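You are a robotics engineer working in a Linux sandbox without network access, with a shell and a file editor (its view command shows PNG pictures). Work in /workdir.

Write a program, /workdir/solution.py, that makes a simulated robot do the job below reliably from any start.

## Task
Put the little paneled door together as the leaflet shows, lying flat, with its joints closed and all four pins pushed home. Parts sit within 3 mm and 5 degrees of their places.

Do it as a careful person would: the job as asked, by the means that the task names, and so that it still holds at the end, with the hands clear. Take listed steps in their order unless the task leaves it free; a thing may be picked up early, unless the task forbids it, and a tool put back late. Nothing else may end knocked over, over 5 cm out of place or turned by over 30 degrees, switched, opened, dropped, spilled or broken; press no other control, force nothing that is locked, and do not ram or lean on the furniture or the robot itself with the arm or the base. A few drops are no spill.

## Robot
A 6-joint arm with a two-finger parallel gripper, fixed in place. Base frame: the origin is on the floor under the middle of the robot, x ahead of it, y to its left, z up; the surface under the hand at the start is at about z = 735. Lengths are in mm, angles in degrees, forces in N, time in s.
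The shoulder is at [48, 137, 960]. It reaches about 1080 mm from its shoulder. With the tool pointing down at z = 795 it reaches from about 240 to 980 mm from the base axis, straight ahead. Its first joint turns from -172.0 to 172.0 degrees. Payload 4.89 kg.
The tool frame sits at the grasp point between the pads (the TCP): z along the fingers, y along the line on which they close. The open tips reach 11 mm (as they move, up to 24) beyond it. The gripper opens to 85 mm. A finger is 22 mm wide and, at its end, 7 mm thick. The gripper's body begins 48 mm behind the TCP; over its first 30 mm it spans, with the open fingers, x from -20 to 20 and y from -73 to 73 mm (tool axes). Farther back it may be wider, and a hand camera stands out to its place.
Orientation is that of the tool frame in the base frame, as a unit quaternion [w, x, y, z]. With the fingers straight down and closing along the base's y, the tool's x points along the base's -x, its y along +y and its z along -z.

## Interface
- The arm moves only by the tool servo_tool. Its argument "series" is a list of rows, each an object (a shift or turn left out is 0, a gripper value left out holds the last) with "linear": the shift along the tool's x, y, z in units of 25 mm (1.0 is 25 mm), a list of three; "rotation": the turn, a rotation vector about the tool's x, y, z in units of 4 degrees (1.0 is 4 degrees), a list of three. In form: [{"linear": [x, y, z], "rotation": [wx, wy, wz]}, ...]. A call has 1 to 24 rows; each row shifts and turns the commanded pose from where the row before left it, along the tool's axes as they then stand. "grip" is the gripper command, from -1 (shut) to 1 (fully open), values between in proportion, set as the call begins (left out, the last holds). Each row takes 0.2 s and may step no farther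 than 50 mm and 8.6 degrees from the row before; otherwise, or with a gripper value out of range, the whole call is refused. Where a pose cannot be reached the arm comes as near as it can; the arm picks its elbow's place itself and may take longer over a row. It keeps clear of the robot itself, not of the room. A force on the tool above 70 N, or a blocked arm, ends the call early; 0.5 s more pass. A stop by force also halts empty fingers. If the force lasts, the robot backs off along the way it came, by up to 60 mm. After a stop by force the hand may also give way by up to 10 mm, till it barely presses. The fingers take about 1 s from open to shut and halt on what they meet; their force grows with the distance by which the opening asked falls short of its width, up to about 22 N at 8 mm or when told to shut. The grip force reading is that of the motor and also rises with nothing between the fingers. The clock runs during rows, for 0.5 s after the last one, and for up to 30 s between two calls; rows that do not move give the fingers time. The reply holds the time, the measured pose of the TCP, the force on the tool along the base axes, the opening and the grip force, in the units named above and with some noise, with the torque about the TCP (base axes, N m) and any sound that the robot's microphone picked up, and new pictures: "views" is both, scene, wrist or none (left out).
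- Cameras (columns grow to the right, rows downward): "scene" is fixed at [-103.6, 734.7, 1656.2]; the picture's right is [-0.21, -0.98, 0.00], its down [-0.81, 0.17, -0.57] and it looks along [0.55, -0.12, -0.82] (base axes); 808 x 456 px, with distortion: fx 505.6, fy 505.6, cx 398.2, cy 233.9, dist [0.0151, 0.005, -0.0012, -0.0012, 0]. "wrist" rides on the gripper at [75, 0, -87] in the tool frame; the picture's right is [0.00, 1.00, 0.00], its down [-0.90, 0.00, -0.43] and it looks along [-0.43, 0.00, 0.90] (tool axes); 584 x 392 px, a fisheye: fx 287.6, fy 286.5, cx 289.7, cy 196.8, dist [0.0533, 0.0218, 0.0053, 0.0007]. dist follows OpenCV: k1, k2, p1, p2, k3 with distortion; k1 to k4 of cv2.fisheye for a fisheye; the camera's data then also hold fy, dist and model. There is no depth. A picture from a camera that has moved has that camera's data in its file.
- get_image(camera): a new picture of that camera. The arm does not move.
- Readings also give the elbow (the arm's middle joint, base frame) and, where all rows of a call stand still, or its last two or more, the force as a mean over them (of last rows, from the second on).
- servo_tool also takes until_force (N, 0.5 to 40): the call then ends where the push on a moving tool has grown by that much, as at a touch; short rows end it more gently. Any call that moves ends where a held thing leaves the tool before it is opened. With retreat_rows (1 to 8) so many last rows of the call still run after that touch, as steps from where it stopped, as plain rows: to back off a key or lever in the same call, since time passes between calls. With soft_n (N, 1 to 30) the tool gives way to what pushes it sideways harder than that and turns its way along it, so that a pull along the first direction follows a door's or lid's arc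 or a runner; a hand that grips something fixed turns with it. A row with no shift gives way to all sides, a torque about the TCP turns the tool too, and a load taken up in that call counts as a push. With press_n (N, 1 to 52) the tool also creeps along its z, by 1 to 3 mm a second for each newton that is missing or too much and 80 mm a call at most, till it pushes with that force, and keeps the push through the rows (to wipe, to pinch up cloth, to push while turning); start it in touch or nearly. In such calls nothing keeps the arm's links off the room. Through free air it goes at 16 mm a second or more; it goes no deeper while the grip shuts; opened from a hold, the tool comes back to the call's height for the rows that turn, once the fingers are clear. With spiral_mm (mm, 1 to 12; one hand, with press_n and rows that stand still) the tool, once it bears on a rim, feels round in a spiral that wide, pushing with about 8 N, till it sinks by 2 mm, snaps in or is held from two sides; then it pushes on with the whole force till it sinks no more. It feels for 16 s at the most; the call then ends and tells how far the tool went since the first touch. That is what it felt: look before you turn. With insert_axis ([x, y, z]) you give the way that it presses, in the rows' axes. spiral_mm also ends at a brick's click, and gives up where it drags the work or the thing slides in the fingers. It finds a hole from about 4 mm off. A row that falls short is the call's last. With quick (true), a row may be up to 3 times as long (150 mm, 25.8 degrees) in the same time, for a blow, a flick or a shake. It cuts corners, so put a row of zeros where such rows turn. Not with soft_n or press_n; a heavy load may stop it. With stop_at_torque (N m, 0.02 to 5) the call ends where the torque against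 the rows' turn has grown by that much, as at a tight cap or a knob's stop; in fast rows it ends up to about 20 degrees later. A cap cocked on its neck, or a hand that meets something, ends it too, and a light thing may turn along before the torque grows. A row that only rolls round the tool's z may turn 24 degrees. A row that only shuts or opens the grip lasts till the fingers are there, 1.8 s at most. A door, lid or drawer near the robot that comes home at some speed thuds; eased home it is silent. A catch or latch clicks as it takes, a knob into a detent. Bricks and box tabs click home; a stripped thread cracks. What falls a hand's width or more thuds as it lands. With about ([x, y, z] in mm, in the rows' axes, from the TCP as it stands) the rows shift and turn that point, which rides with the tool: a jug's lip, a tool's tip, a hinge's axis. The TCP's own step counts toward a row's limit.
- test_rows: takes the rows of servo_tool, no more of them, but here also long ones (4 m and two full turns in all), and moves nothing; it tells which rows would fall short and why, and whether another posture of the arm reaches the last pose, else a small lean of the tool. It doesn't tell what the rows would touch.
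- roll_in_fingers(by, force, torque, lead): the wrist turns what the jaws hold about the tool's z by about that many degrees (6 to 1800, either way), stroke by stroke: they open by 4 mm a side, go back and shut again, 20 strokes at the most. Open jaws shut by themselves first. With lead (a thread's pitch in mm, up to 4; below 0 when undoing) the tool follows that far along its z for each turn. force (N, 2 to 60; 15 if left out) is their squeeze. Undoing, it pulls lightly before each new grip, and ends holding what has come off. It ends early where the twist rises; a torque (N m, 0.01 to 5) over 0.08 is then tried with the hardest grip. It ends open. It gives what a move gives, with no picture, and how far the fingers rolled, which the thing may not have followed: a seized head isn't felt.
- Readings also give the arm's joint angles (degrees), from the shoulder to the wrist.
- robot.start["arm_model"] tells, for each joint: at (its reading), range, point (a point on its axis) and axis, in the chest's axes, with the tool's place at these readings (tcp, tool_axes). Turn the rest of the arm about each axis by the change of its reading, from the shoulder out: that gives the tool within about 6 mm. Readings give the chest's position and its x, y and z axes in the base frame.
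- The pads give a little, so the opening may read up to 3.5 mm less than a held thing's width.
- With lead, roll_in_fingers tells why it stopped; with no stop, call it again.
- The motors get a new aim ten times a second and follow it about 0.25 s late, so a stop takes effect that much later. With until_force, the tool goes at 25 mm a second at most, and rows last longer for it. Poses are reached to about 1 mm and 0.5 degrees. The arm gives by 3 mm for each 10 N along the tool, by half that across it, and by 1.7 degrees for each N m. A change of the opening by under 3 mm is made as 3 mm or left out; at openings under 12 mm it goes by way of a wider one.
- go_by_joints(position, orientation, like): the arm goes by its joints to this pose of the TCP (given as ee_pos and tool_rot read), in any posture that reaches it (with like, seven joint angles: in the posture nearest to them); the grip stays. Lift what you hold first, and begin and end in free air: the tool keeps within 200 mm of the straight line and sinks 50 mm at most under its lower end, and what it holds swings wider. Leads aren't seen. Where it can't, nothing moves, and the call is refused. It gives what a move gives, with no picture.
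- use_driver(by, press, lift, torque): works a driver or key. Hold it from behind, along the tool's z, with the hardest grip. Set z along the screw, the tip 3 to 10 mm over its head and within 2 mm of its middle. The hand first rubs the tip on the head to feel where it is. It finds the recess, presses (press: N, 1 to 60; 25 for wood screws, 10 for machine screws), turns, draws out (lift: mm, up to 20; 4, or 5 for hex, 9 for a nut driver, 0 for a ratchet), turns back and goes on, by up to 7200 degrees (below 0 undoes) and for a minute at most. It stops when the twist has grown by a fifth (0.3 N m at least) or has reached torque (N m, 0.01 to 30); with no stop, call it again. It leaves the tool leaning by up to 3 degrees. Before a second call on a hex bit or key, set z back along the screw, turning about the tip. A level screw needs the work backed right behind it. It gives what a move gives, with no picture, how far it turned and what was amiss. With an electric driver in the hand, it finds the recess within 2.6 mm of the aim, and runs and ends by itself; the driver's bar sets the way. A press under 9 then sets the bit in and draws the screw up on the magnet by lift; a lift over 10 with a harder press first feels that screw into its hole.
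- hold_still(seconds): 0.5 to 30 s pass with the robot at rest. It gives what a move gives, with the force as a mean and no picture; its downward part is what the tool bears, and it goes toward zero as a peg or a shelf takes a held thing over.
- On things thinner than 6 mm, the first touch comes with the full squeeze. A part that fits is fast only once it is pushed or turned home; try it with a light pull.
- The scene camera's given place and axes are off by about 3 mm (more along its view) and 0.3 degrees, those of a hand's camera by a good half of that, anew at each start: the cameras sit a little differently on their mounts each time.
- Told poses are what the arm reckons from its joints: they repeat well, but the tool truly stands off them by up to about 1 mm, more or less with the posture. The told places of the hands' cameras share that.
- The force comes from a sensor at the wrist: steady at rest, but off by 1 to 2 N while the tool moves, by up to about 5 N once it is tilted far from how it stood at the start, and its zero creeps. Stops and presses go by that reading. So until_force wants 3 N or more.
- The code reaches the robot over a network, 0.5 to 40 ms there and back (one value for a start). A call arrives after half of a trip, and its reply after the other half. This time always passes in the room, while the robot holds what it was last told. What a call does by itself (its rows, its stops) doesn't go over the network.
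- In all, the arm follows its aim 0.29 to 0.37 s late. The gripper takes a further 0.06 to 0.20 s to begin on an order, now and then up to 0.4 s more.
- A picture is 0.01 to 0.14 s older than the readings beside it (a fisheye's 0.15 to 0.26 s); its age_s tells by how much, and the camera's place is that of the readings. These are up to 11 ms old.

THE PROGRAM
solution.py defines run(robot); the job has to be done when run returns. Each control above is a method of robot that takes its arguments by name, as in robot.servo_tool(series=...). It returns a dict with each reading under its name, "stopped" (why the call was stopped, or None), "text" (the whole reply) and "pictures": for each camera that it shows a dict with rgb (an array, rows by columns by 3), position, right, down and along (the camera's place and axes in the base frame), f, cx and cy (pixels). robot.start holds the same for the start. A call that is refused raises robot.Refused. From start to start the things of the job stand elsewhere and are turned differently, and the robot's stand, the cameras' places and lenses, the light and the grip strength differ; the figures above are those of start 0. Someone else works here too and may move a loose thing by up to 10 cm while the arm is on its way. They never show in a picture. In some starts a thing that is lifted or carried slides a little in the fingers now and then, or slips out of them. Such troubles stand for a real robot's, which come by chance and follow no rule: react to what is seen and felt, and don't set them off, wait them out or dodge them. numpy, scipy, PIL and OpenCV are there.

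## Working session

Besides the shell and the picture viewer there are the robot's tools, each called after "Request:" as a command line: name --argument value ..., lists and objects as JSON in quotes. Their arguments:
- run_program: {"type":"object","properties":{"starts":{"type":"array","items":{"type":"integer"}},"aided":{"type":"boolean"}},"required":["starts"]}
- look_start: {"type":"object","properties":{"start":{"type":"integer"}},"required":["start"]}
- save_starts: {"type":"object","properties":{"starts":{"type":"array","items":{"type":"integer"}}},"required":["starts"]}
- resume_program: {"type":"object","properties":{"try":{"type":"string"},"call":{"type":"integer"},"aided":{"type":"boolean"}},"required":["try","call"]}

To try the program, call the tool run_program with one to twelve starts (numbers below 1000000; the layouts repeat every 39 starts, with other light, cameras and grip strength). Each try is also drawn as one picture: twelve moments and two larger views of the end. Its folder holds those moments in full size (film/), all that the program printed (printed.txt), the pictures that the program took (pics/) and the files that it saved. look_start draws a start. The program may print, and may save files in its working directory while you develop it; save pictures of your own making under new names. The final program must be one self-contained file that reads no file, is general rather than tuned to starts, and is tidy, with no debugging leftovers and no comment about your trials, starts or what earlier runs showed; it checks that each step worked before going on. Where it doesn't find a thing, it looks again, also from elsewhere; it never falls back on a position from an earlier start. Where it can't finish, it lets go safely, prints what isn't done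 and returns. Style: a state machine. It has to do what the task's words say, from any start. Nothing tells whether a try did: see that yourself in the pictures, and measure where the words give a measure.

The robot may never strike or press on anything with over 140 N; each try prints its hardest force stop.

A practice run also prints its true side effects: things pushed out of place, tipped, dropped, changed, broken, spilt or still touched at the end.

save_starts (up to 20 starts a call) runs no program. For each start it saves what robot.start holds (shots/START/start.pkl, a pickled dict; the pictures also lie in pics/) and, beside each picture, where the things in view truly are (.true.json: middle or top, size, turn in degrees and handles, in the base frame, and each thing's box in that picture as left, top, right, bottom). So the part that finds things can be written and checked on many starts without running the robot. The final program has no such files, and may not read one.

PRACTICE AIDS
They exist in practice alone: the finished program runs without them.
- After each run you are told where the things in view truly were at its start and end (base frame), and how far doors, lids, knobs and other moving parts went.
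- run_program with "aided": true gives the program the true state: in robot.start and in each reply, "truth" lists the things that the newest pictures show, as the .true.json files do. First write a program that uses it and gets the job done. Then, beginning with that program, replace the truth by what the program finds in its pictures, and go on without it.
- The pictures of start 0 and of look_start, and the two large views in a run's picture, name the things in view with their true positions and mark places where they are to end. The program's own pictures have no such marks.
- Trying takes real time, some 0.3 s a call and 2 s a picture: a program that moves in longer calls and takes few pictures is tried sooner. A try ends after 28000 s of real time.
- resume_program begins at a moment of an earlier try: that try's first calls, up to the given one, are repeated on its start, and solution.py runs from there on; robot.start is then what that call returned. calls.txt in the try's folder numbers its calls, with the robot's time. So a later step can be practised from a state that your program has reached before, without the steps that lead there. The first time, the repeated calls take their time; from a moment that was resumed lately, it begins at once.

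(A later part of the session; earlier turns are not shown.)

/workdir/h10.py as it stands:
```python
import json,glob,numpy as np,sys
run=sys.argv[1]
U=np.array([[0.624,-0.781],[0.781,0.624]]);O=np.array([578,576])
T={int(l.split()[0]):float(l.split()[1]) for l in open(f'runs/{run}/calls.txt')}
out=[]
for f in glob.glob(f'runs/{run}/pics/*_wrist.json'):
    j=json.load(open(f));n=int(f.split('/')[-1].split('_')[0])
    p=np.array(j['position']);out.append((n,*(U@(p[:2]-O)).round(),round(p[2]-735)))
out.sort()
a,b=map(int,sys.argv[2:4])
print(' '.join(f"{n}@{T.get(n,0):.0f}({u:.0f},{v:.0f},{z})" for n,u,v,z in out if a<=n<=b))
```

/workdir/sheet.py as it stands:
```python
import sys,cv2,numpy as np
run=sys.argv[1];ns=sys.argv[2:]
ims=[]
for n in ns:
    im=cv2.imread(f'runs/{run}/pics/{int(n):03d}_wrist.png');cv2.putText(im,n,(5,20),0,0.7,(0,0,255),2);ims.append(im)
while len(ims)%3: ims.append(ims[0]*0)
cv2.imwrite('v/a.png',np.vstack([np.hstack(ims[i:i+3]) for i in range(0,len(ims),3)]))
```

View /workdir/v/a.png

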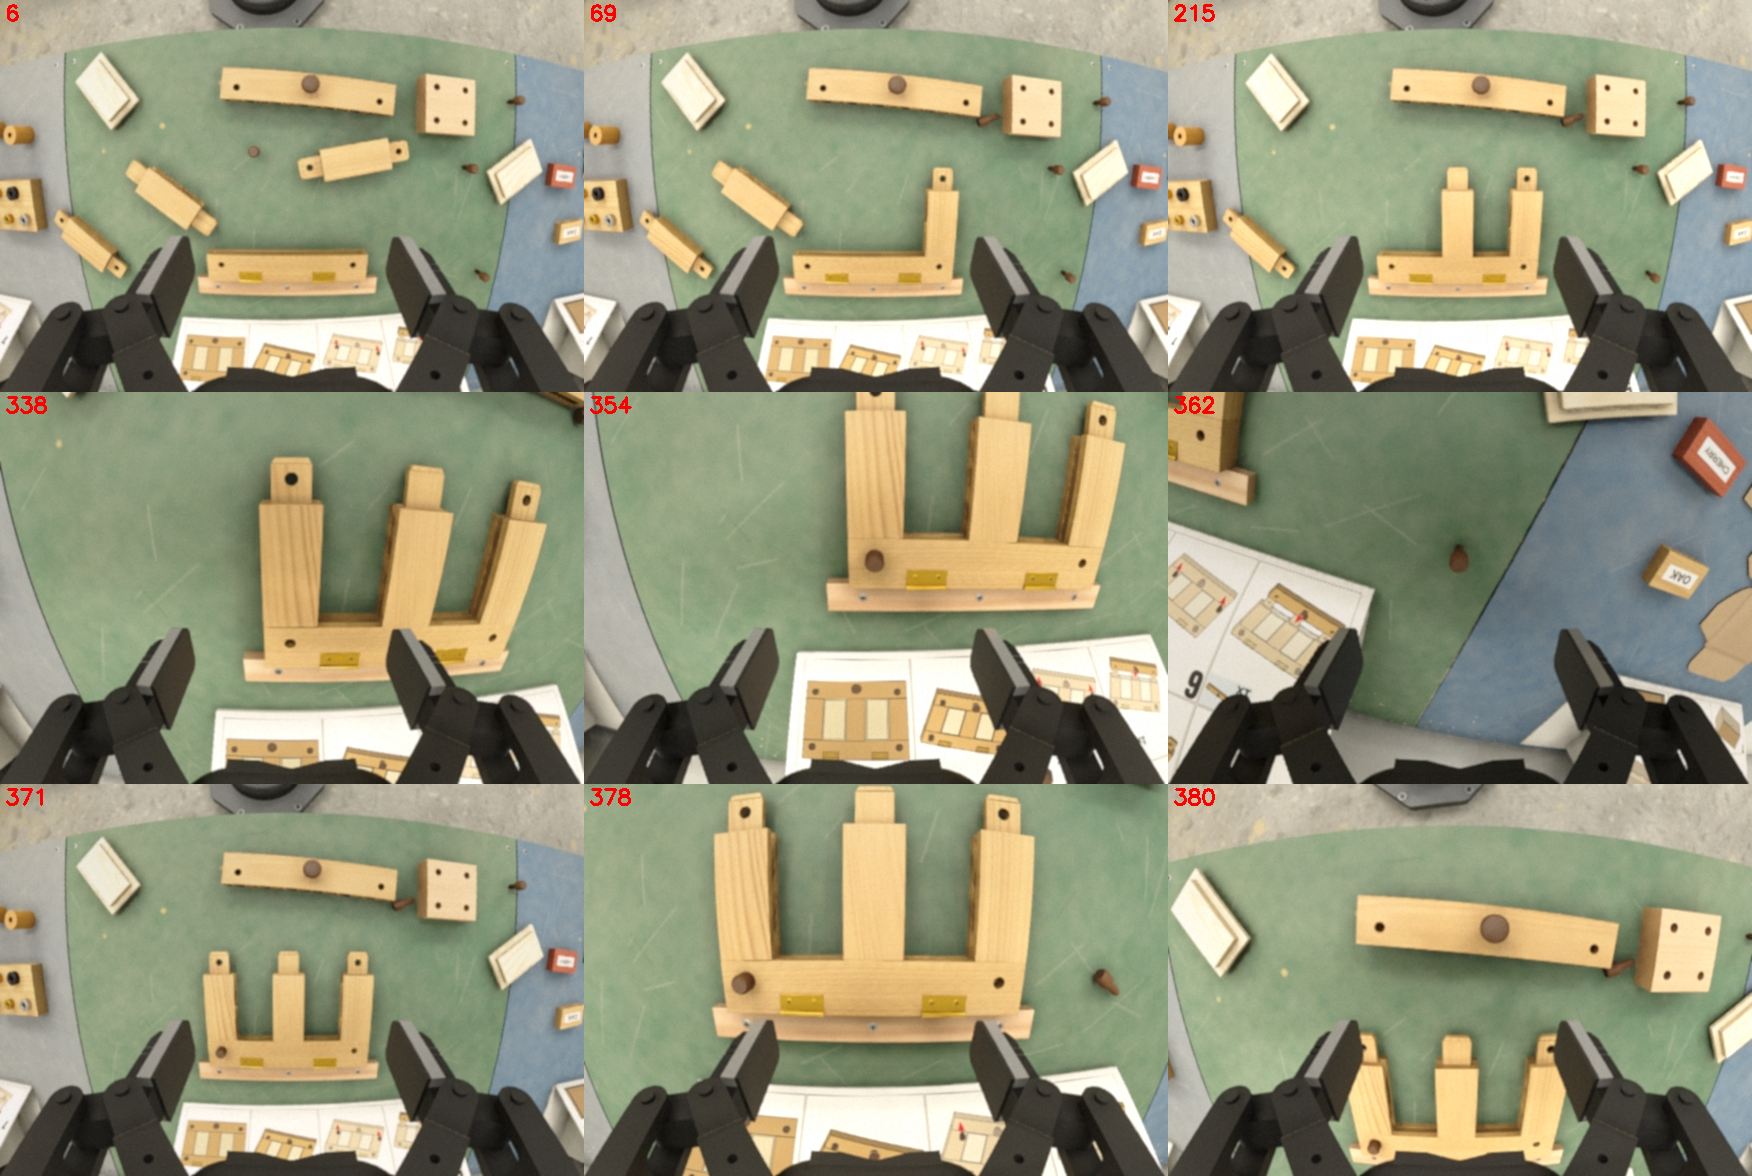

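```bash
cd /workdir; export OMP_NUM_THREADS=1; python3 h10.py 058_start352 420 640; python3 sheet.py 058_start352 87 89 93 386 388 391 498 623
```

```text
421@1050(298,-269,240) 423@1055(-118,-269,220) 425@1059(-326,-238,139) 429@1069(9,-103,139) 431@1071(-389,-195,223) 433@1075(-595,-235,142) 436@1080(-326,5,142) 438@1083(-384,-187,230) 440@1086(-590,-228,148) 443@1094(-279,-35,148) 445@1098(-391,-177,218) 447@1101(-555,-265,137) 449@1105(-286,-25,137) 452@1110(-135,-279,220) 454@1125(-7,-113,138) 457@1133(-259,-103,181) 459@1138(395,-163,241) 461@1143(602,-192,159) 464@1152(319,31,158) 467@1160(-396,-174,236) 469@1165(-559,-262,155) 471@1169(-291,-22,154) 475@1181(-150,-41,211) 482@1198(-91,-138,91) 488@1212(-89,-1,253) 490@1216(-89,-77,240) 492@1220(-1,-168,379) 494@1223(-241,-146,299) 496@1248(-202,-118,280) 498@1252(-1,-58,210) 500@1259(-1,-258,250) 502@1265(197,-116,280) 505@1270(238,-149,301) 507@1277(-82,-77,239) 509@1282(94,34,158) 512@1288(-267,24,158) 514@1295(-118,-270,220) 516@1301(-326,-238,138) 519@1308(9,-103,138) 521@1315(98,-78,239) 524@1320(-86,23,158) 527@1330(274,34,157) 529@1335(-428,-203,218) 531@1340(-592,-292,138) 533@1345(-324,-51,137) 535@1350(-332,-257,240) 537@1356(-331,-58,261) 539@1360(-62,-106,330) 541@1367(-93,-29,300) 544@1376(88,-27,300) 546@1382(309,2,280) 548@1386(297,-269,240) 551@1396(-118,-269,219) 553@1399(-326,-238,137) 556@1402(9,-104,138) 558@1405(-83,-78,239) 560@1408(94,36,158) 563@1415(-268,24,158) 565@1419(98,-79,241) 567@1421(-87,22,159) 570@1426(274,33,158) 572@1431(-385,-193,231) 574@1447(-591,-234,148) 578@1459(-321,7,149) 580@1464(-389,-177,218) 582@1469(-554,-266,137) 584@1473(-286,-26,137) 586@1478(-134,-279,219) 588@1483(-7,-112,138) 591@1491(-259,-102,181) 593@1495(394,-164,242) 595@1501(602,-192,160) 598@1511(318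,31,160) 601@1516(-393,-201,218) 603@1520(-330,-2,137) 607@1530(-599,-243,137) 615@1550(3,-62,236) 617@1554(-1,-168,380) 619@1558(-241,-146,300) 621@1585(-202,-118,281) 623@1590(-1,-57,210) 625@1595(-2,-258,250) 627@1599(197,-118,280) 629@1605(238,-149,300) 631@1610(-118,-270,220) 633@1617(-326,-238,137) 636@1623(9,-103,138) 639@1631(-83,-77,240)
```

View /workdir/v/a.png

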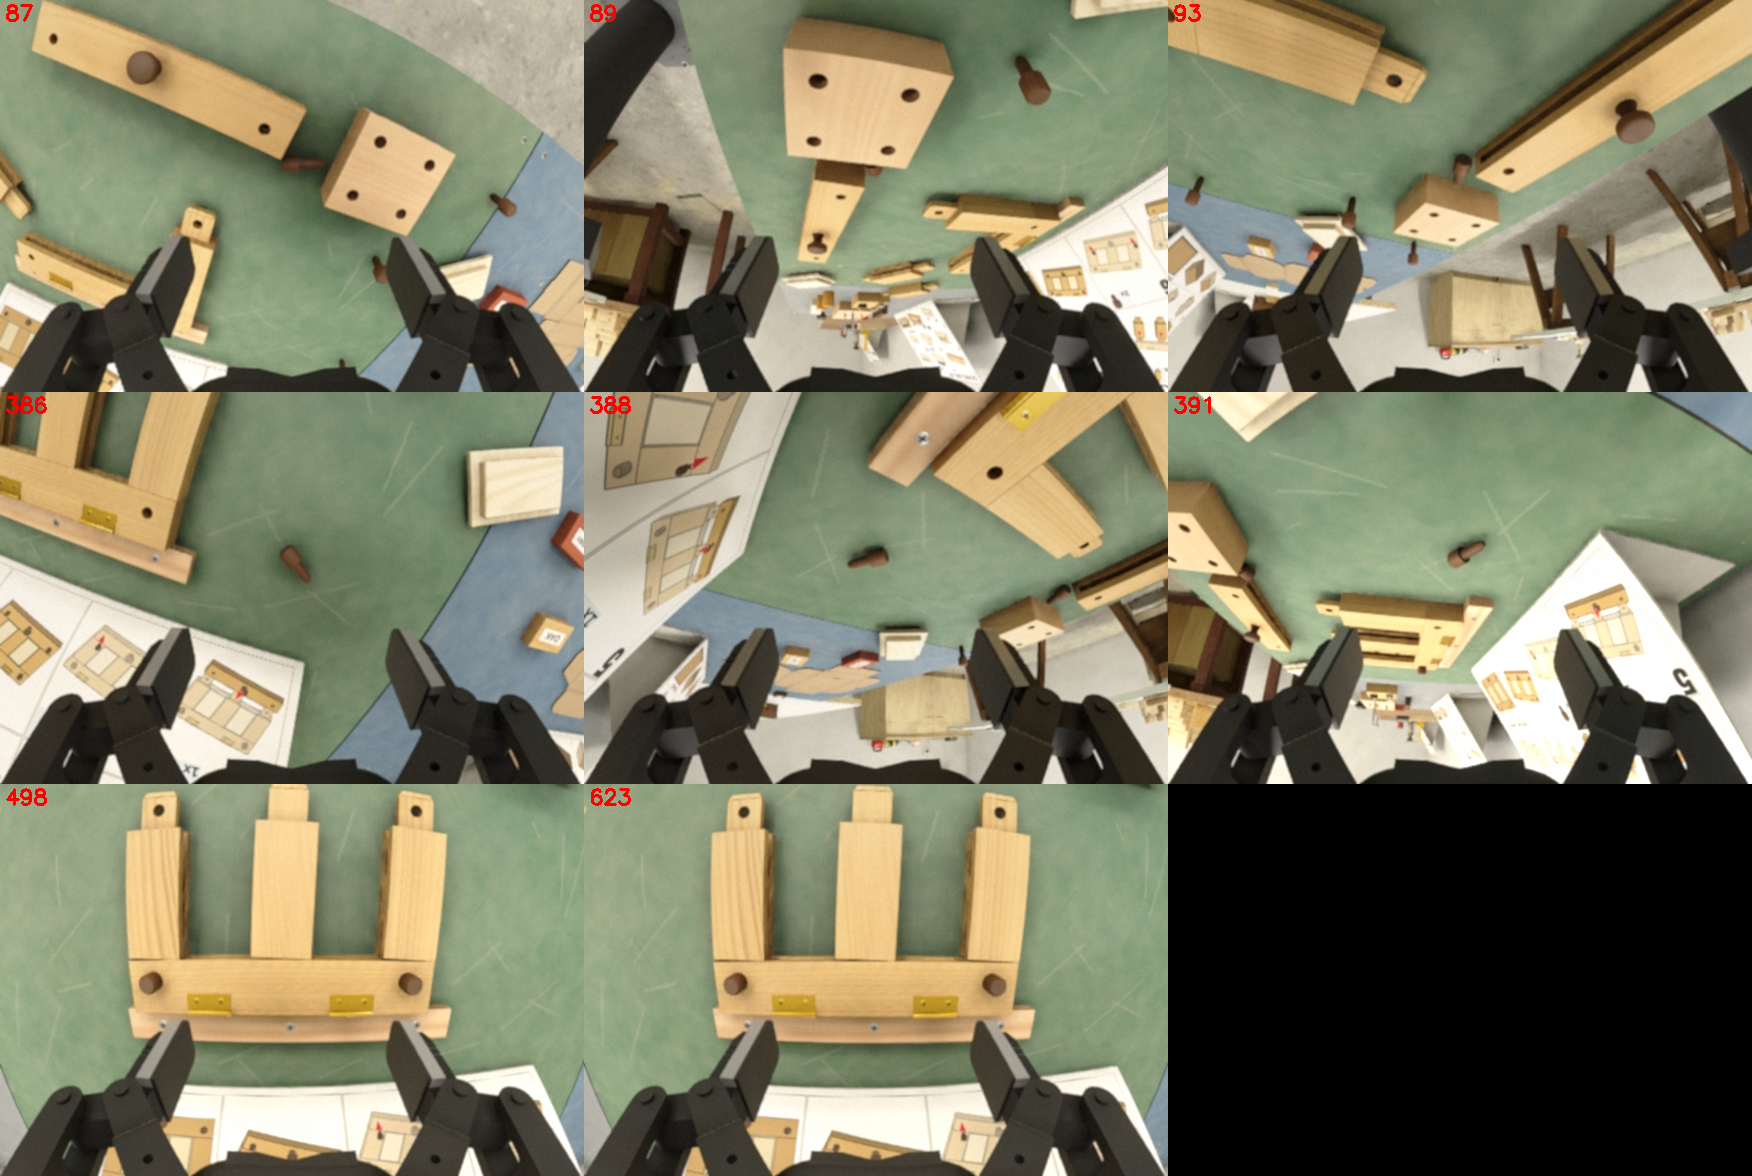

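```bash
cd /workdir; export OMP_NUM_THREADS=1; python3 sheet.py 058_start352 471 475 482 488 490 492; sed -n 471,492p runs/058_start352/calls.txt | tr '\n' ';'; ls runs/058_start352/film
```

```text
471 1169.3 s servo_tool;472 1172.7 s servo_tool;473 1173.5 s servo_tool;474 1179.2 s servo_tool;475 1180.9 s servo_tool;476 1184.1 s servo_tool;477 1184.9 s servo_tool;478 1190.2 s servo_tool;479 1191.0 s servo_tool;480 1194.6 s servo_tool;481 1195.4 s servo_tool;482 1197.6 s servo_tool;483 1198.4 s servo_tool;484 1201.2 s servo_tool;485 1202.0 s servo_tool;486 1207.5 s servo_tool;487 1208.3 s servo_tool;488 1211.5 s servo_tool;489 1214.7 s servo_tool;490 1215.5 s servo_tool;491 1219.0 s servo_tool;492 1219.8 s servo_tool;00_0s.png
01_88s.png
02_150s.png
03_326s.png
04_646s.png
05_891s.png
06_1246s.png
07_1537s.png
08_2106s.png
09_2875s.png
10_3195s.png
11_3656s.png
```

View /workdir/v/a.png

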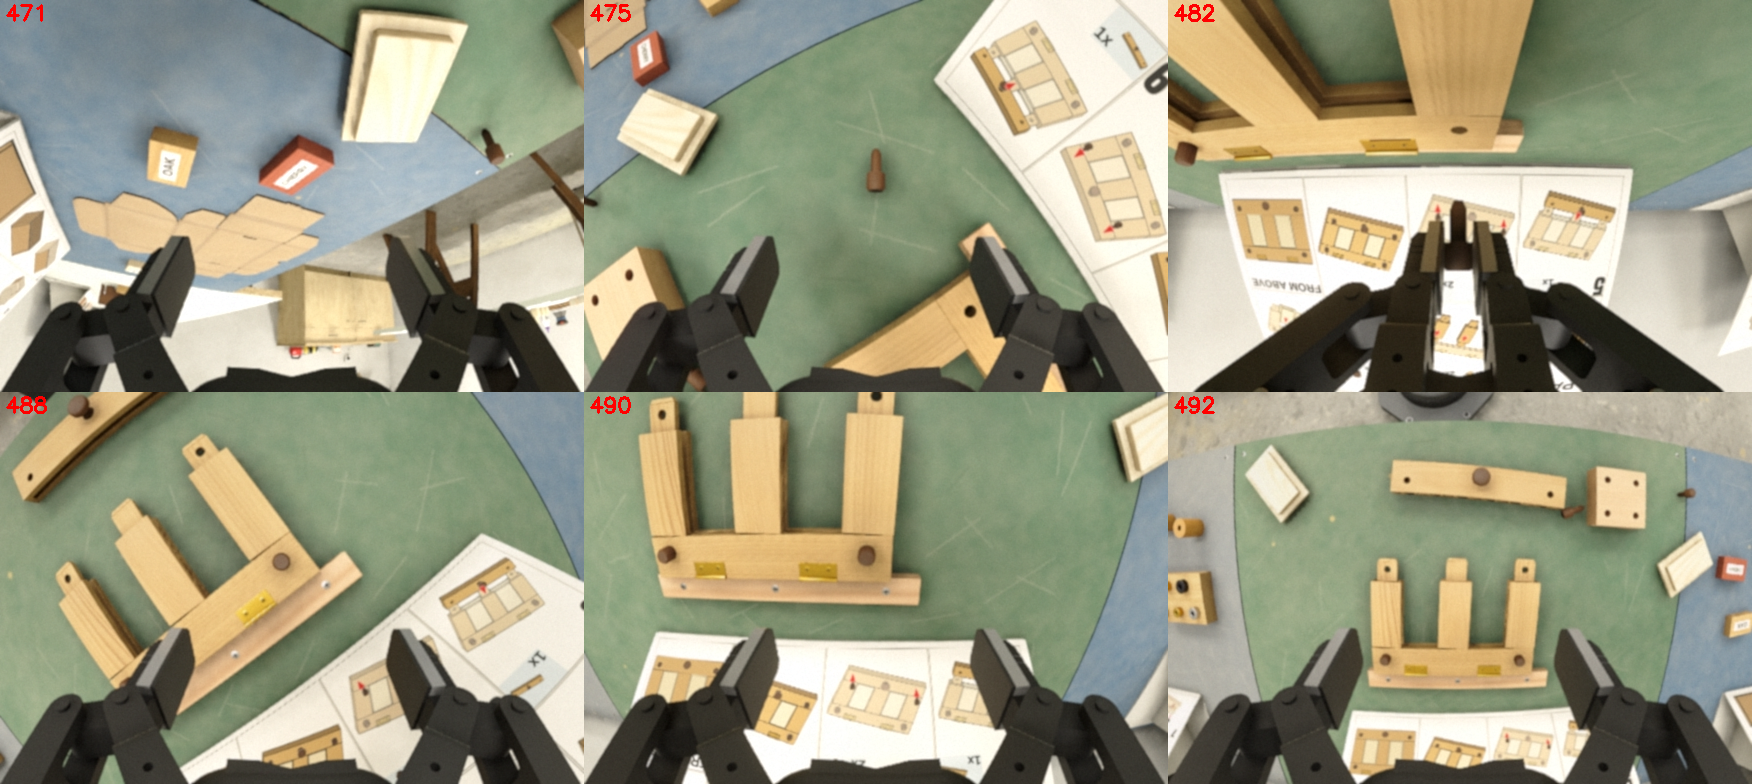

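```bash
cd /workdir; cat src/30_camera.py | sed -n 1,140p
```

```text
# ----------------------------------------------------------------------------------------------
# Pictures
# ----------------------------------------------------------------------------------------------

MAT_COLOUR = np.array([150.0, 170.0, 140.0], np.float32)


def ramp(values, low, high):
    return np.clip((values - low) / (high - low), 0.0, 1.0)


def gripper_solids(opening):
    """Convex pieces that cover what the wrist camera sees of the gripper."""
    half, tip = opening / 2, tip_reach(opening)
    finger = [box(11, (half, half + 7.5), (tip - 38, tip)),
              box(9, (half + 3, half + 13.5), (tip - 45, tip - 3)),
              box(14, (half, half + 28), (tip - 58, tip - 40)),
              np.vstack([box(18, (half - 2, half + 31), (tip - 60, tip - 50)), box(20, (8, 52), (-80, -70))])]
    return [box(30, 47, (-90, -60))] + finger + [piece * [1, -1, 1] for piece in finger]


def mat_colour(rgb):
    """The colour of the green mat in a picture, which sets its white balance and exposure."""
    colours = cv2.resize(rgb, None, fx=0.2, fy=0.2, interpolation=cv2.INTER_AREA).reshape(-1, 3)
    colours = colours[(colours.min(1) > 40) & (colours[:, 0] < 245)]
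    red, green, blue = colours.T
    greenness = green / np.sqrt(red * blue)
    score = greenness - 0.15 * (greenness < 1.08) - 0.6 * abs(np.log(red / blue))
    tint = unit(np.median(colours[score >= np.percentile(score, 94)], 0))
    return np.percentile(colours[norm(unit(colours) - tint) < 0.04], 65, axis=0)


def unclipped(rgb):
    """Restores the red of over-exposed wood from its green and blue."""
    red, green, blue = cv2.split(rgb)
    return cv2.merge([red + ramp(red, 244, 252) * np.maximum(1.8 * green - 0.8 * blue - red, 0), green, blue])


class View:
    """A picture with its camera, split into layers that tell the materials apart."""

    def __init__(self, picture, tool=None, opening=None, mount=None):
        axes = np.array([picture[name] for name in ("right", "down", "along")], float).T
        self.told = Pose(picture["position"], Rotation.from_matrix(axes).as_matrix())
        self.focal = np.array([picture["f"], picture["fy"]], float)
        self.centre = np.array([picture["cx"], picture["cy"]], float)
        self.distortion = np.array(picture["dist"], float)
        self.fisheye = picture["model"] == "fisheye"
        self.tool, self.opening = tool, opening
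        rgb = np.asarray(picture["rgb"], np.float32)
        self.layers = self.split(unclipped(rgb) * (MAT_COLOUR / mat_colour(rgb)).astype(np.float32))
        self.correct(mount)

    def correct(self, mount):
        """Applies the camera's place on its mount, if that is known; slack is the error left, in mm."""
        self.frame, self.slack = (self.told, 3.0) if mount is None else (self.told.nudged(mount), 0.6)
        self.clear = np.pad(np.ones(np.subtract(self.layers["warm"].shape, 6), np.float32), 3)
        if self.tool is not None:
            for solid in gripper_solids(self.opening):
                self.paint(self.clear, self.tool(solid), 0.0, rim=7 if mount is None else 3)

    @staticmethod
    def split(rgb):
        """The first five layers are for edges; the others run from 0 to 1."""
        red, green, blue = cv2.split(cv2.GaussianBlur(rgb, (0, 0), 0.7))
        warm = red - green + 0.3 * (red - blue)
        light = 0.6 * red + 0.4 * green
        dim = red - 1.8 * green
        saturation = (red - blue) / (red + 1)
        hue = (green - blue) / (np.maximum(red - blue, 0) + 8)
        wood = ramp(warm, -5, 30) * ramp(light, 110, 170)
        pale = ramp(light, 150, 205) * ramp(saturation, 0.38, 0.26)
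        return {
            "warm": warm, "light": light, "dim": dim, "black": -light, "blue": blue,
            "dark": ramp(light, 175, 115),
            "wood": wood, "pale": pale, "any wood": np.maximum(wood, pale),
            "white": ramp(light, 165, 230) * ramp(saturation, 0.30, 0.17),
            "walnut": ramp(dim, -125, -90) * ramp(red - green, 2, 14) * ramp(hue, 0.62, 0.45),
            "brass": ramp(blue / (green + 1), 0.58, 0.42) * ramp(green, 80, 110),
            "mat": ramp((green - np.maximum(red, blue)) / (green + 1), 0.02, 0.07),
            "foreign": np.maximum(ramp(warm, 25, 45), ramp(light, 60, 40)),
        }

    def looks_down_on(self, point):
        """Whether the camera is near and steep enough to show the details of a level face there."""
        sight = self.frame.p - point
        return sight @ sight < 620 * sight[2] and sight[2] > 0.45 * norm(sight)

    def project(self, points):
        x, y, z = np.moveaxis(self.frame.local(points), -1, 0)
        k = self.distortion
        if self.fisheye:
            radius = np.hypot(x, y) + 1e-9
            angle = np.minimum(np.arctan2(radius, z), 1.6)
            scale = angle * np.polyval([k[3], k[2], k[1], k[0], 1.0], angle ** 2) / radius
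            a, b = x * scale, y * scale
        else:
            a, b = x / np.maximum(z, 1.0), y / np.maximum(z, 1.0)
            r2 = np.minimum(a * a + b * b, 2.0)
            scale = np.polyval([k[4], k[1], k[0], 1.0], r2)
            a, b = (a * scale + 2 * k[2] * a * b + k[3] * (r2 + 2 * a * a),
                    b * scale + 2 * k[3] * a * b + k[2] * (r2 + 2 * b * b))
        return np.stack([a, b], -1) * self.focal + self.centre

    def outline(self, solid, pitch):
        """Points along the silhouette of a convex solid, each with the direction of its edge.

        They run so that the solid lies to the right of the direction in the picture.
        """
        local = self.frame.local(solid)
        plane = local[:, :2] / np.maximum(local[:, 2:], 5.0)
        corners = solid[cv2.convexHull(plane.astype(np.float32), returnPoints=False)[:, 0]]
        edges = np.roll(corners, -1, 0) - corners
        counts = np.maximum(np.rint(norm(edges) / pitch).astype(int), 1)
        edge = np.repeat(np.arange(len(edges)), counts)
        along = (np.arange(len(edge)) - (np.cumsum(counts) - counts)[edge] + 0.5) / counts[edge]
        return corners[edge] + along[:, None] * edges[edge], unit(edges)[edge]

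    def paint(self, canvas, solid, value, rim=0):
        """Fills a convex solid's silhouette, grown by rim pixels."""
        if self.frame.local(solid)[:, 2].max() < 5:
            return
        points, _ = self.outline(solid, 2.0)
        polygon = [np.rint(16 * self.project(points)).astype(np.int32)]
        cv2.fillPoly(canvas, polygon, value, shift=4)
        if rim:
            cv2.polylines(canvas, polygon, True, value, thickness=2 * rim, shift=4)

    @staticmethod
    def read(image, pixels):
        """An image's values at the pixels; zero outside it."""
        count = pixels.size // 2
        rows = np.zeros((count // 512 + 1, 512, 2), np.float32)
        rows.reshape(-1, 2)[:count] = pixels.reshape(-1, 2)
        return cv2.remap(image, rows, None, cv2.INTER_LINEAR).ravel()[:count].reshape(pixels.shape[:-1])

    def sample(self, layer, points):
        """A layer's values at points of the room, and which of them the gripper leaves in view."""
```

```bash
cd /workdir; cat src/40_things.py
```

```text
# ----------------------------------------------------------------------------------------------
# The things on the bench
# ----------------------------------------------------------------------------------------------

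THICKNESS = 22.0
HOLE_RADIUS = 4.0
PIN_SHANK, PIN_LENGTH = 20.0, 33.0
PIN_HEAD = (PIN_SHANK + PIN_LENGTH) / 2
PIN_RESTS = ((90.0, 7.0), (79.0, 8.1))  # the tilts at which a pin can lie, with the height of its head's middle
LEVEL, STANDING, SOCKETED, UPRIGHT = [0, 1, 5], [0, 1], [2], [0, 1, 2]
LEANING, PINCHED, PERCHED = [0, 1, 2, 3, 4], [0, 1, 2, 4], [0, 1, 2, 3, 4, 5]


class Thing:
    """A thing of some kind at a pose.

    freedom lists the steps of Pose.nudged that a fit may take.  slot is its place in the door,
    once it has been seen to sit there.  socket is the (thing, index) of the hole that a pin is in.
    """

    def __init__(self, kind, pose, freedom=LEVEL):
        self.kind, self.pose, self.freedom, self.marks = kind, pose, freedom, kind.marks
        self.groove_evidence = 0.0
        self.slot = self.socket = None
        self.likeness = None

    def distance(self, points):
        local = self.pose.local(points)
        return np.min([solid.distance(local) for solid in self.kind.bodies], 0)

    def entry(self, eye, points, solids=None):
        eye, points = self.pose.local(eye), self.pose.local(points)
        return np.min([solid.entry(eye, points) for solid in solids or self.kind.bodies], 0)

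    def mouth(self, index):
        return self.pose(self.kind.holes[index])

    @property
    def stance(self):
        """A level frame at its middle that turns with it."""
        if self.kind is not PIN:
            return flat(*self.middle, self.pose.yaw)
        return flat(*self.middle, heading(self.pose.axes[:, 2]) if self.freedom is LEANING else 0.0)

    @property
    def upended(self):
        return self.kind is not self.kind.part

    @property
    def bulk(self):
        return self.pose(self.kind.bulk)

    @property
    def middle(self):
        return self.pose([0, 0, PIN_HEAD if self.kind is PIN else THICKNESS / 2])


class Kind:
    """The shape and look of a sort of thing.

    Its frame lies on the bench under its middle, with x along its length.  edge names the layer
    in which its outline shows.  marks are (layer, points) pairs that must all be seen on it; the
    first is its main face.  rims are (layer, points, ways) that run round dark spots on its top.
    It is the same again when turned by symmetry.  part is the kind that it counts as.
    """

    def __init__(self, name, solids, edge, marks, holes=(), fittings=(), rims=(), symmetry=360, part=None):
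        self.name, self.solids, self.edge, self.symmetry, self.part = name, solids, edge, symmetry, part or self
        self.bodies = list(solids) + list(fittings)
        self.holes = np.array(holes, float).reshape(-1, 3)
        self.marks, self.rims = list(marks), list(rims)
        for hole in self.holes:
            rim = ring(*hole, HOLE_RADIUS, 12)
            self.rims.append(("light", rim, unit(np.cross(UP, rim - hole))))
        if len(holes):
            self.marks.append(("dark", np.vstack([ring(*hole, 1.5, 4) for hole in self.holes])))
        corners = np.vstack([solid.points for solid in self.bodies])
        self.size = corners.max(0)
        inner = lattice(*self.size[:2], (0, self.size[2]), self.size[0] / 12 + 3)
        self.bulk = np.vstack([corners, inner[Thing(self, flat(0, 0)).distance(inner) < 0.1]])


def face(x, y, z, pitch=10):
    return lattice(x, y, (z, z), pitch)


def both_ends(points):
    return np.vstack([points, points * [-1, 1, 1]])


def hinge_leaf(x):
    """The front and side edges of a brass hinge leaf."""
    edges = [((x - 14, x + 14), (3.8, 3.8), [1, 0, 0]),
             ((x + 16, x + 16), (6, 15), [0, 1, 0]),
             ((x - 16, x - 16), (6, 15), [0, -1, 0])]
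    return [("blue", face(x, y, THICKNESS + 0.5, 3), np.array([way], float)) for x, y, way in edges]


def stile(name, mark, **features):
    """The groove of a stile is on its -y side."""
    return Kind(name, [Solid(box(110, 20, (0, THICKNESS)))], "warm",
                [("wood", both_ends(face((22, 78), (-15, -3), THICKNESS))), mark],
                holes=[(90, -5, THICKNESS), (-90, -5, THICKNESS)], **features)


def rail(name, drilled):
    """The one groove of a drilled rail is on its +y side."""
    tenon = np.vstack([box((45, 71), 13, (7.5, 14.5)), box((74, 74), 10, (9.5, 12.5))])
    marks = [("wood", face(38, 14, THICKNESS)), ("wood", both_ends(face((68, 68), 7, 14.5, 4)))]
    if not drilled:
        marks.append(("wood", both_ends(ring(60, 0, 14.5, 1.5, 4))))
    return Kind(name, [Solid(box(45, 20, (0, THICKNESS))), Solid(tenon), Solid(-tenon * [1, 1, -1])], "warm",
                marks, holes=[(60, 0, 14.5), (-60, 0, 14.5)] * drilled, symmetry=360 if drilled else 180)


def upended(part):
    """A flat part that stands on its edge, with its back towards +y."""
    turn = Pose([0, THICKNESS / 2, 20], rotation([90, 0, 0]))
    bodies = [Solid(turn(solid.points)) for solid in part.bodies]
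    solids, fittings = bodies[:len(part.solids)], bodies[len(part.solids):]
    lips = face(part.solids[0].points[:, 0].max() - 7, 7.5, 40, 15)
    knob = [("walnut", turn(ring(0, 0, 39, 3, 8)))] * len(fittings)
    return Kind(f"upended {part.name}", solids, "warm", [("wood", lips)] + knob, fittings=fittings,
                symmetry=360 if fittings else 180, part=part)


BATTEN = Kind("batten", [Solid(box(129, 12.7, (0, 14)))], "warm",
              [("wood", face(118, (3, 8), 14))], symmetry=180)
HINGE_STILE = stile("hinge stile", ("brass", both_ends(face((40, 60), (9, 15), 23, 5))),
                    rims=hinge_leaf(50) + hinge_leaf(-50))
KNOB_STILE = stile("knob stile", ("walnut", ring(0, 0, 43, 5, 8)),
                   fittings=[Solid(turned((THICKNESS, 11), (43, 11)))])
END_RAIL = rail("end rail", True)
MIDDLE_RAIL = rail("middle rail", False)
PANEL = Kind("panel", [Solid(box(49.8, 30, (8.8, 13.2))), Solid(box(43, 23, (0, THICKNESS)))], "light",
             [("pale", face(37, 17, THICKNESS))], symmetry=180)
HOLDER = Kind("pin holder", [Solid(box(38, 38, (0, 30)))], "warm",
              [("any wood", np.vstack([face(32, 5, 30), face(5, 32, 30)]))],
              holes=box(22, 22, (30, 30))[::2], symmetry=90)
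PIN = Kind("pin", [Solid(turned((PIN_SHANK, 7), (PIN_LENGTH - 1.3, 7), (PIN_LENGTH, 5.7))),
                   Solid(turned((0, 2.3), (3, 3.7), (PIN_SHANK, 3.7)))],
           "dim", [("walnut", np.vstack([ring(0, 0, PIN_HEAD, 4.5, 8), turned((PIN_HEAD, 0))[:1]]))])
LEAFLET = Kind("leaflet", [Solid(box(210, (0, 193), (0, 0)), box(210, (95, 98), (265, 265)))], "light",
               [("white", lattice(200, (1.5, 1.5), (4.5, 4.5), 15))])
UPENDED = {part: upended(part) for part in (END_RAIL, MIDDLE_RAIL, KNOB_STILE)}
STOCK = {HINGE_STILE: 1, BATTEN: 1, KNOB_STILE: 1, HOLDER: 1, END_RAIL: 2, MIDDLE_RAIL: 1, PANEL: 2, PIN: 4}


def first_hit(view, points, things):
    """Where the lines of sight through the points first meet one of the things (1 is at the point)."""
    eye, hits = view.frame.p, np.full(len(points), np.inf)
    ways = unit(points - eye)
    for thing in things:
        if len(points) and norm(np.cross(thing.middle - eye, ways)).min() < norm(thing.kind.size):
            hits = np.minimum(hits, thing.entry(eye, points))
    return hits


def outline_fit(view, thing, others, span):
    """Compares a thing's outline and rims with a picture.

    Gives, for the outline points in view: the points, their offsets in pixels to the edges found,
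    whether an edge was found, and View.gradient there.
    """
    kind, eye, found = thing.kind, view.frame.p, []
    distance = norm(thing.middle - eye)
    if view.frame.local(thing.middle)[2] < 0.35 * distance:
        return None
    pixel = distance / view.focal[0]
    pitch = max(3.5 * pixel, 2.0)
    curves = [(kind.edge, *view.outline(thing.pose(solid.points), pitch), False) for solid in kind.solids]
    curves += [(layer, thing.pose(points), ways @ thing.pose.axes.T, True) for layer, points, ways in kind.rims]
    for layer, points, ways, is_rim in curves:
        reach = min(span, 0.8 * HOLE_RADIUS / pixel) if is_rim else span
        normals, offsets, strengths, seen = view.edges(layer, points, ways, max(reach, 2.0))
        gradient = view.gradient(points, normals)
        for gap in (1.5,) if is_rim else (1.5, 4.0):
            beside = points + gap * gradient / (gradient ** 2).sum(1)[:, None]
            in_front = 1 - 4.0 / distance
            seen &= first_hit(view, beside, others) > (in_front if is_rim or kind is PIN else 1e9)
            seen &= thing.entry(eye, beside) > (in_front if is_rim else 1e9)
        found.append((points[seen], offsets[seen], strengths[seen] > 12, gradient[seen]))
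    return [np.concatenate(column) for column in zip(*found)]


def motion_terms(points, gradient, frame):
    """The change of the offsets for each unit of a step of the frame that carries the points."""
    turning = np.radians(np.cross(points - frame.p, gradient))
    return np.hstack([gradient @ frame.axes, turning @ frame.axes])


def trust(offsets, found, span):
    return found / (1 + (offsets / max(0.6, 0.3 * span)) ** 2) ** 2


def refine(thing, views, others, spans, doubt):
    """Moves a thing until its outline lies on the edges in the pictures.

    doubt is how far, in mm, its ends may be from where they are thought to be.
    """
    free = thing.freedom
    stiffness = (np.repeat([1.0, np.radians(thing.kind.size.max())], 3)[free] / doubt) ** 2
    moved = np.zeros(6)
    for span in spans:
        normal, pull = np.diag(stiffness), -stiffness * moved[free]
        for view in views:
            fit = outline_fit(view, thing, others, span)
            if fit:
                points, offsets, found, gradient = fit
                terms = motion_terms(points, gradient, thing.pose)[:, free]
                weighted = terms.T * trust(offsets, found, span)
                normal, pull = normal + weighted @ terms, pull + weighted @ offsets
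        step = np.zeros(6)
        step[free] = np.linalg.solve(normal, pull)
        thing.pose, moved = thing.pose.nudged(step), moved + step


def mark_scores(thing, views, others):
    """For each of a thing's marks: the mean of its layer there, and how much of it is in view."""
    scores = []
    for layer, points in thing.marks:
        points, total, count = thing.pose(points), 0.0, 0
        for view in views:
            values, seen = view.sample(layer, points)
            seen &= first_hit(view, points, others) > 0.995
            if thing.kind is not PIN:
                seen &= thing.entry(view.frame.p, points, thing.kind.solids) > 0.98
            total, count = total + values[seen].sum(), count + seen.sum()
        scores.append((total / max(count, 1), count / len(points)))
    return scores


def outline_score(thing, views, others):
    """The share of a thing's outline that lies on edges; a few stray points count for little."""
    close = [np.ones(10)]
    for view in views:
        fit = outline_fit(view, thing, others, 2.5 + round(view.slack))
        if fit:
            _, offsets, found, gradient = fit
            close.append(found & (abs(offsets) < 0.9 + view.slack * norm(gradient)))
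    return np.concatenate(close).mean()


def likeness(thing, views, others):
    """How well the pictures bear a thing out, from 0 to 1, or None if they show too little of it."""
    marks = mark_scores(thing, views, others)
    if marks[0][1] < 0.5:
        return None
    return min([outline_score(thing, views, others)] + [1.4 * value for value, share in marks if share > 0.3])


def calibrate(things, views, spans=(8, 6, 4, 2.5, 2.5)):
    """Fits the things and the wrist camera's place on its mount together; gives the mount's step.

    Each picture may also be off by a little of its own, as the arm is in each posture.
    """
    sizes = np.cumsum([0, 6] + [3] * len(views) + [len(thing.freedom) for thing in things])
    blocks = [np.arange(a, b) for a, b in zip(sizes, sizes[1:])]
    cameras = sizes[len(views) + 1]
    doubts = np.r_[2.0, 2.0, 2.0, 0.2, 0.2, 0.2, np.full(3 * len(views), 0.3), np.full(sizes[-1] - cameras, 5.0)]
    state = np.zeros(sizes[-1])
    for span in spans:
        normal, pull = np.diag(doubts ** -2), -state / doubts ** 2
        for view, own in zip(views, blocks[1:]):
            view.frame = view.told.nudged(state[:6])
            view.frame.p += state[own]
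            for thing, block in zip(things, blocks[1 + len(views):]):
                fit = outline_fit(view, thing, [other for other in things if other is not thing], span)
                if fit:
                    points, offsets, found, gradient = fit
                    terms = np.hstack([-motion_terms(points, gradient, view.frame), -gradient,
                                       motion_terms(points, gradient, thing.pose)[:, thing.freedom]])
                    weighted = terms.T * trust(offsets, found, span) * (1.0 if thing.kind.edge == "warm" else 0.1)
                    index = np.r_[blocks[0], own, block]
                    normal[np.ix_(index, index)] += weighted @ terms
                    pull[index] += weighted @ offsets
        change = np.linalg.solve(normal, pull)
        state[:cameras] += change[:cameras]
        for thing, block in zip(things, blocks[1 + len(views):]):
            step = np.zeros(6)
            step[thing.freedom] = change[block]
            thing.pose = thing.pose.nudged(step)
    for view in views:
        view.correct(state[:6])
    return state[:6]


def groove_evidence(rail, views, others):
    """Above zero if an end rail shows the dark band of a groove on its +y side and none on the other."""
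    evidence = 0.0
    for view, side in itertools.product(views, (1, -1)):
        lip, groove = (rail.pose(lattice(36, (20 * side,) * 2, (z, z), 3)) for z in (5.5, 12))
        (bright, seen), (dark, _) = view.sample("light", lip), view.sample("light", groove)
        seen &= (first_hit(view, lip, others) > 0.99) & (bright > 10)
        facing = rail.pose.local(view.frame.p) * [1, side, 1] - [0, 20, 0]
        if view.slack < 1 and facing[1] > 0 and seen.sum() > 8:
            pixels = norm(view.project(groove) - view.project(lip)).mean() * facing[1] / norm(facing[:2])
            darkening = 1 - dark[seen].mean() / bright[seen].mean()
            evidence += side * ramp(pixels, 1.5, 4.0) * np.clip(darkening / 0.08, -1, 1)
    return evidence


def pad_offset(view):
    """Where a picture shows the middle between the open pads, along the tool's y."""
    offsets = []
    for side in (1, -1):
        points = view.tool(lattice(8, (side * view.opening / 2,) * 2, (tip_reach(view.opening),) * 2, 2))
        ways = np.tile(side * view.tool.axes[:, 0], (len(points), 1))
        normals, found, _, _ = view.edges("black", points, ways, 8)
        offsets.append(np.median(found / (view.gradient(points, normals) @ view.tool.axes[:, 1])))
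    return np.mean(offsets)
```

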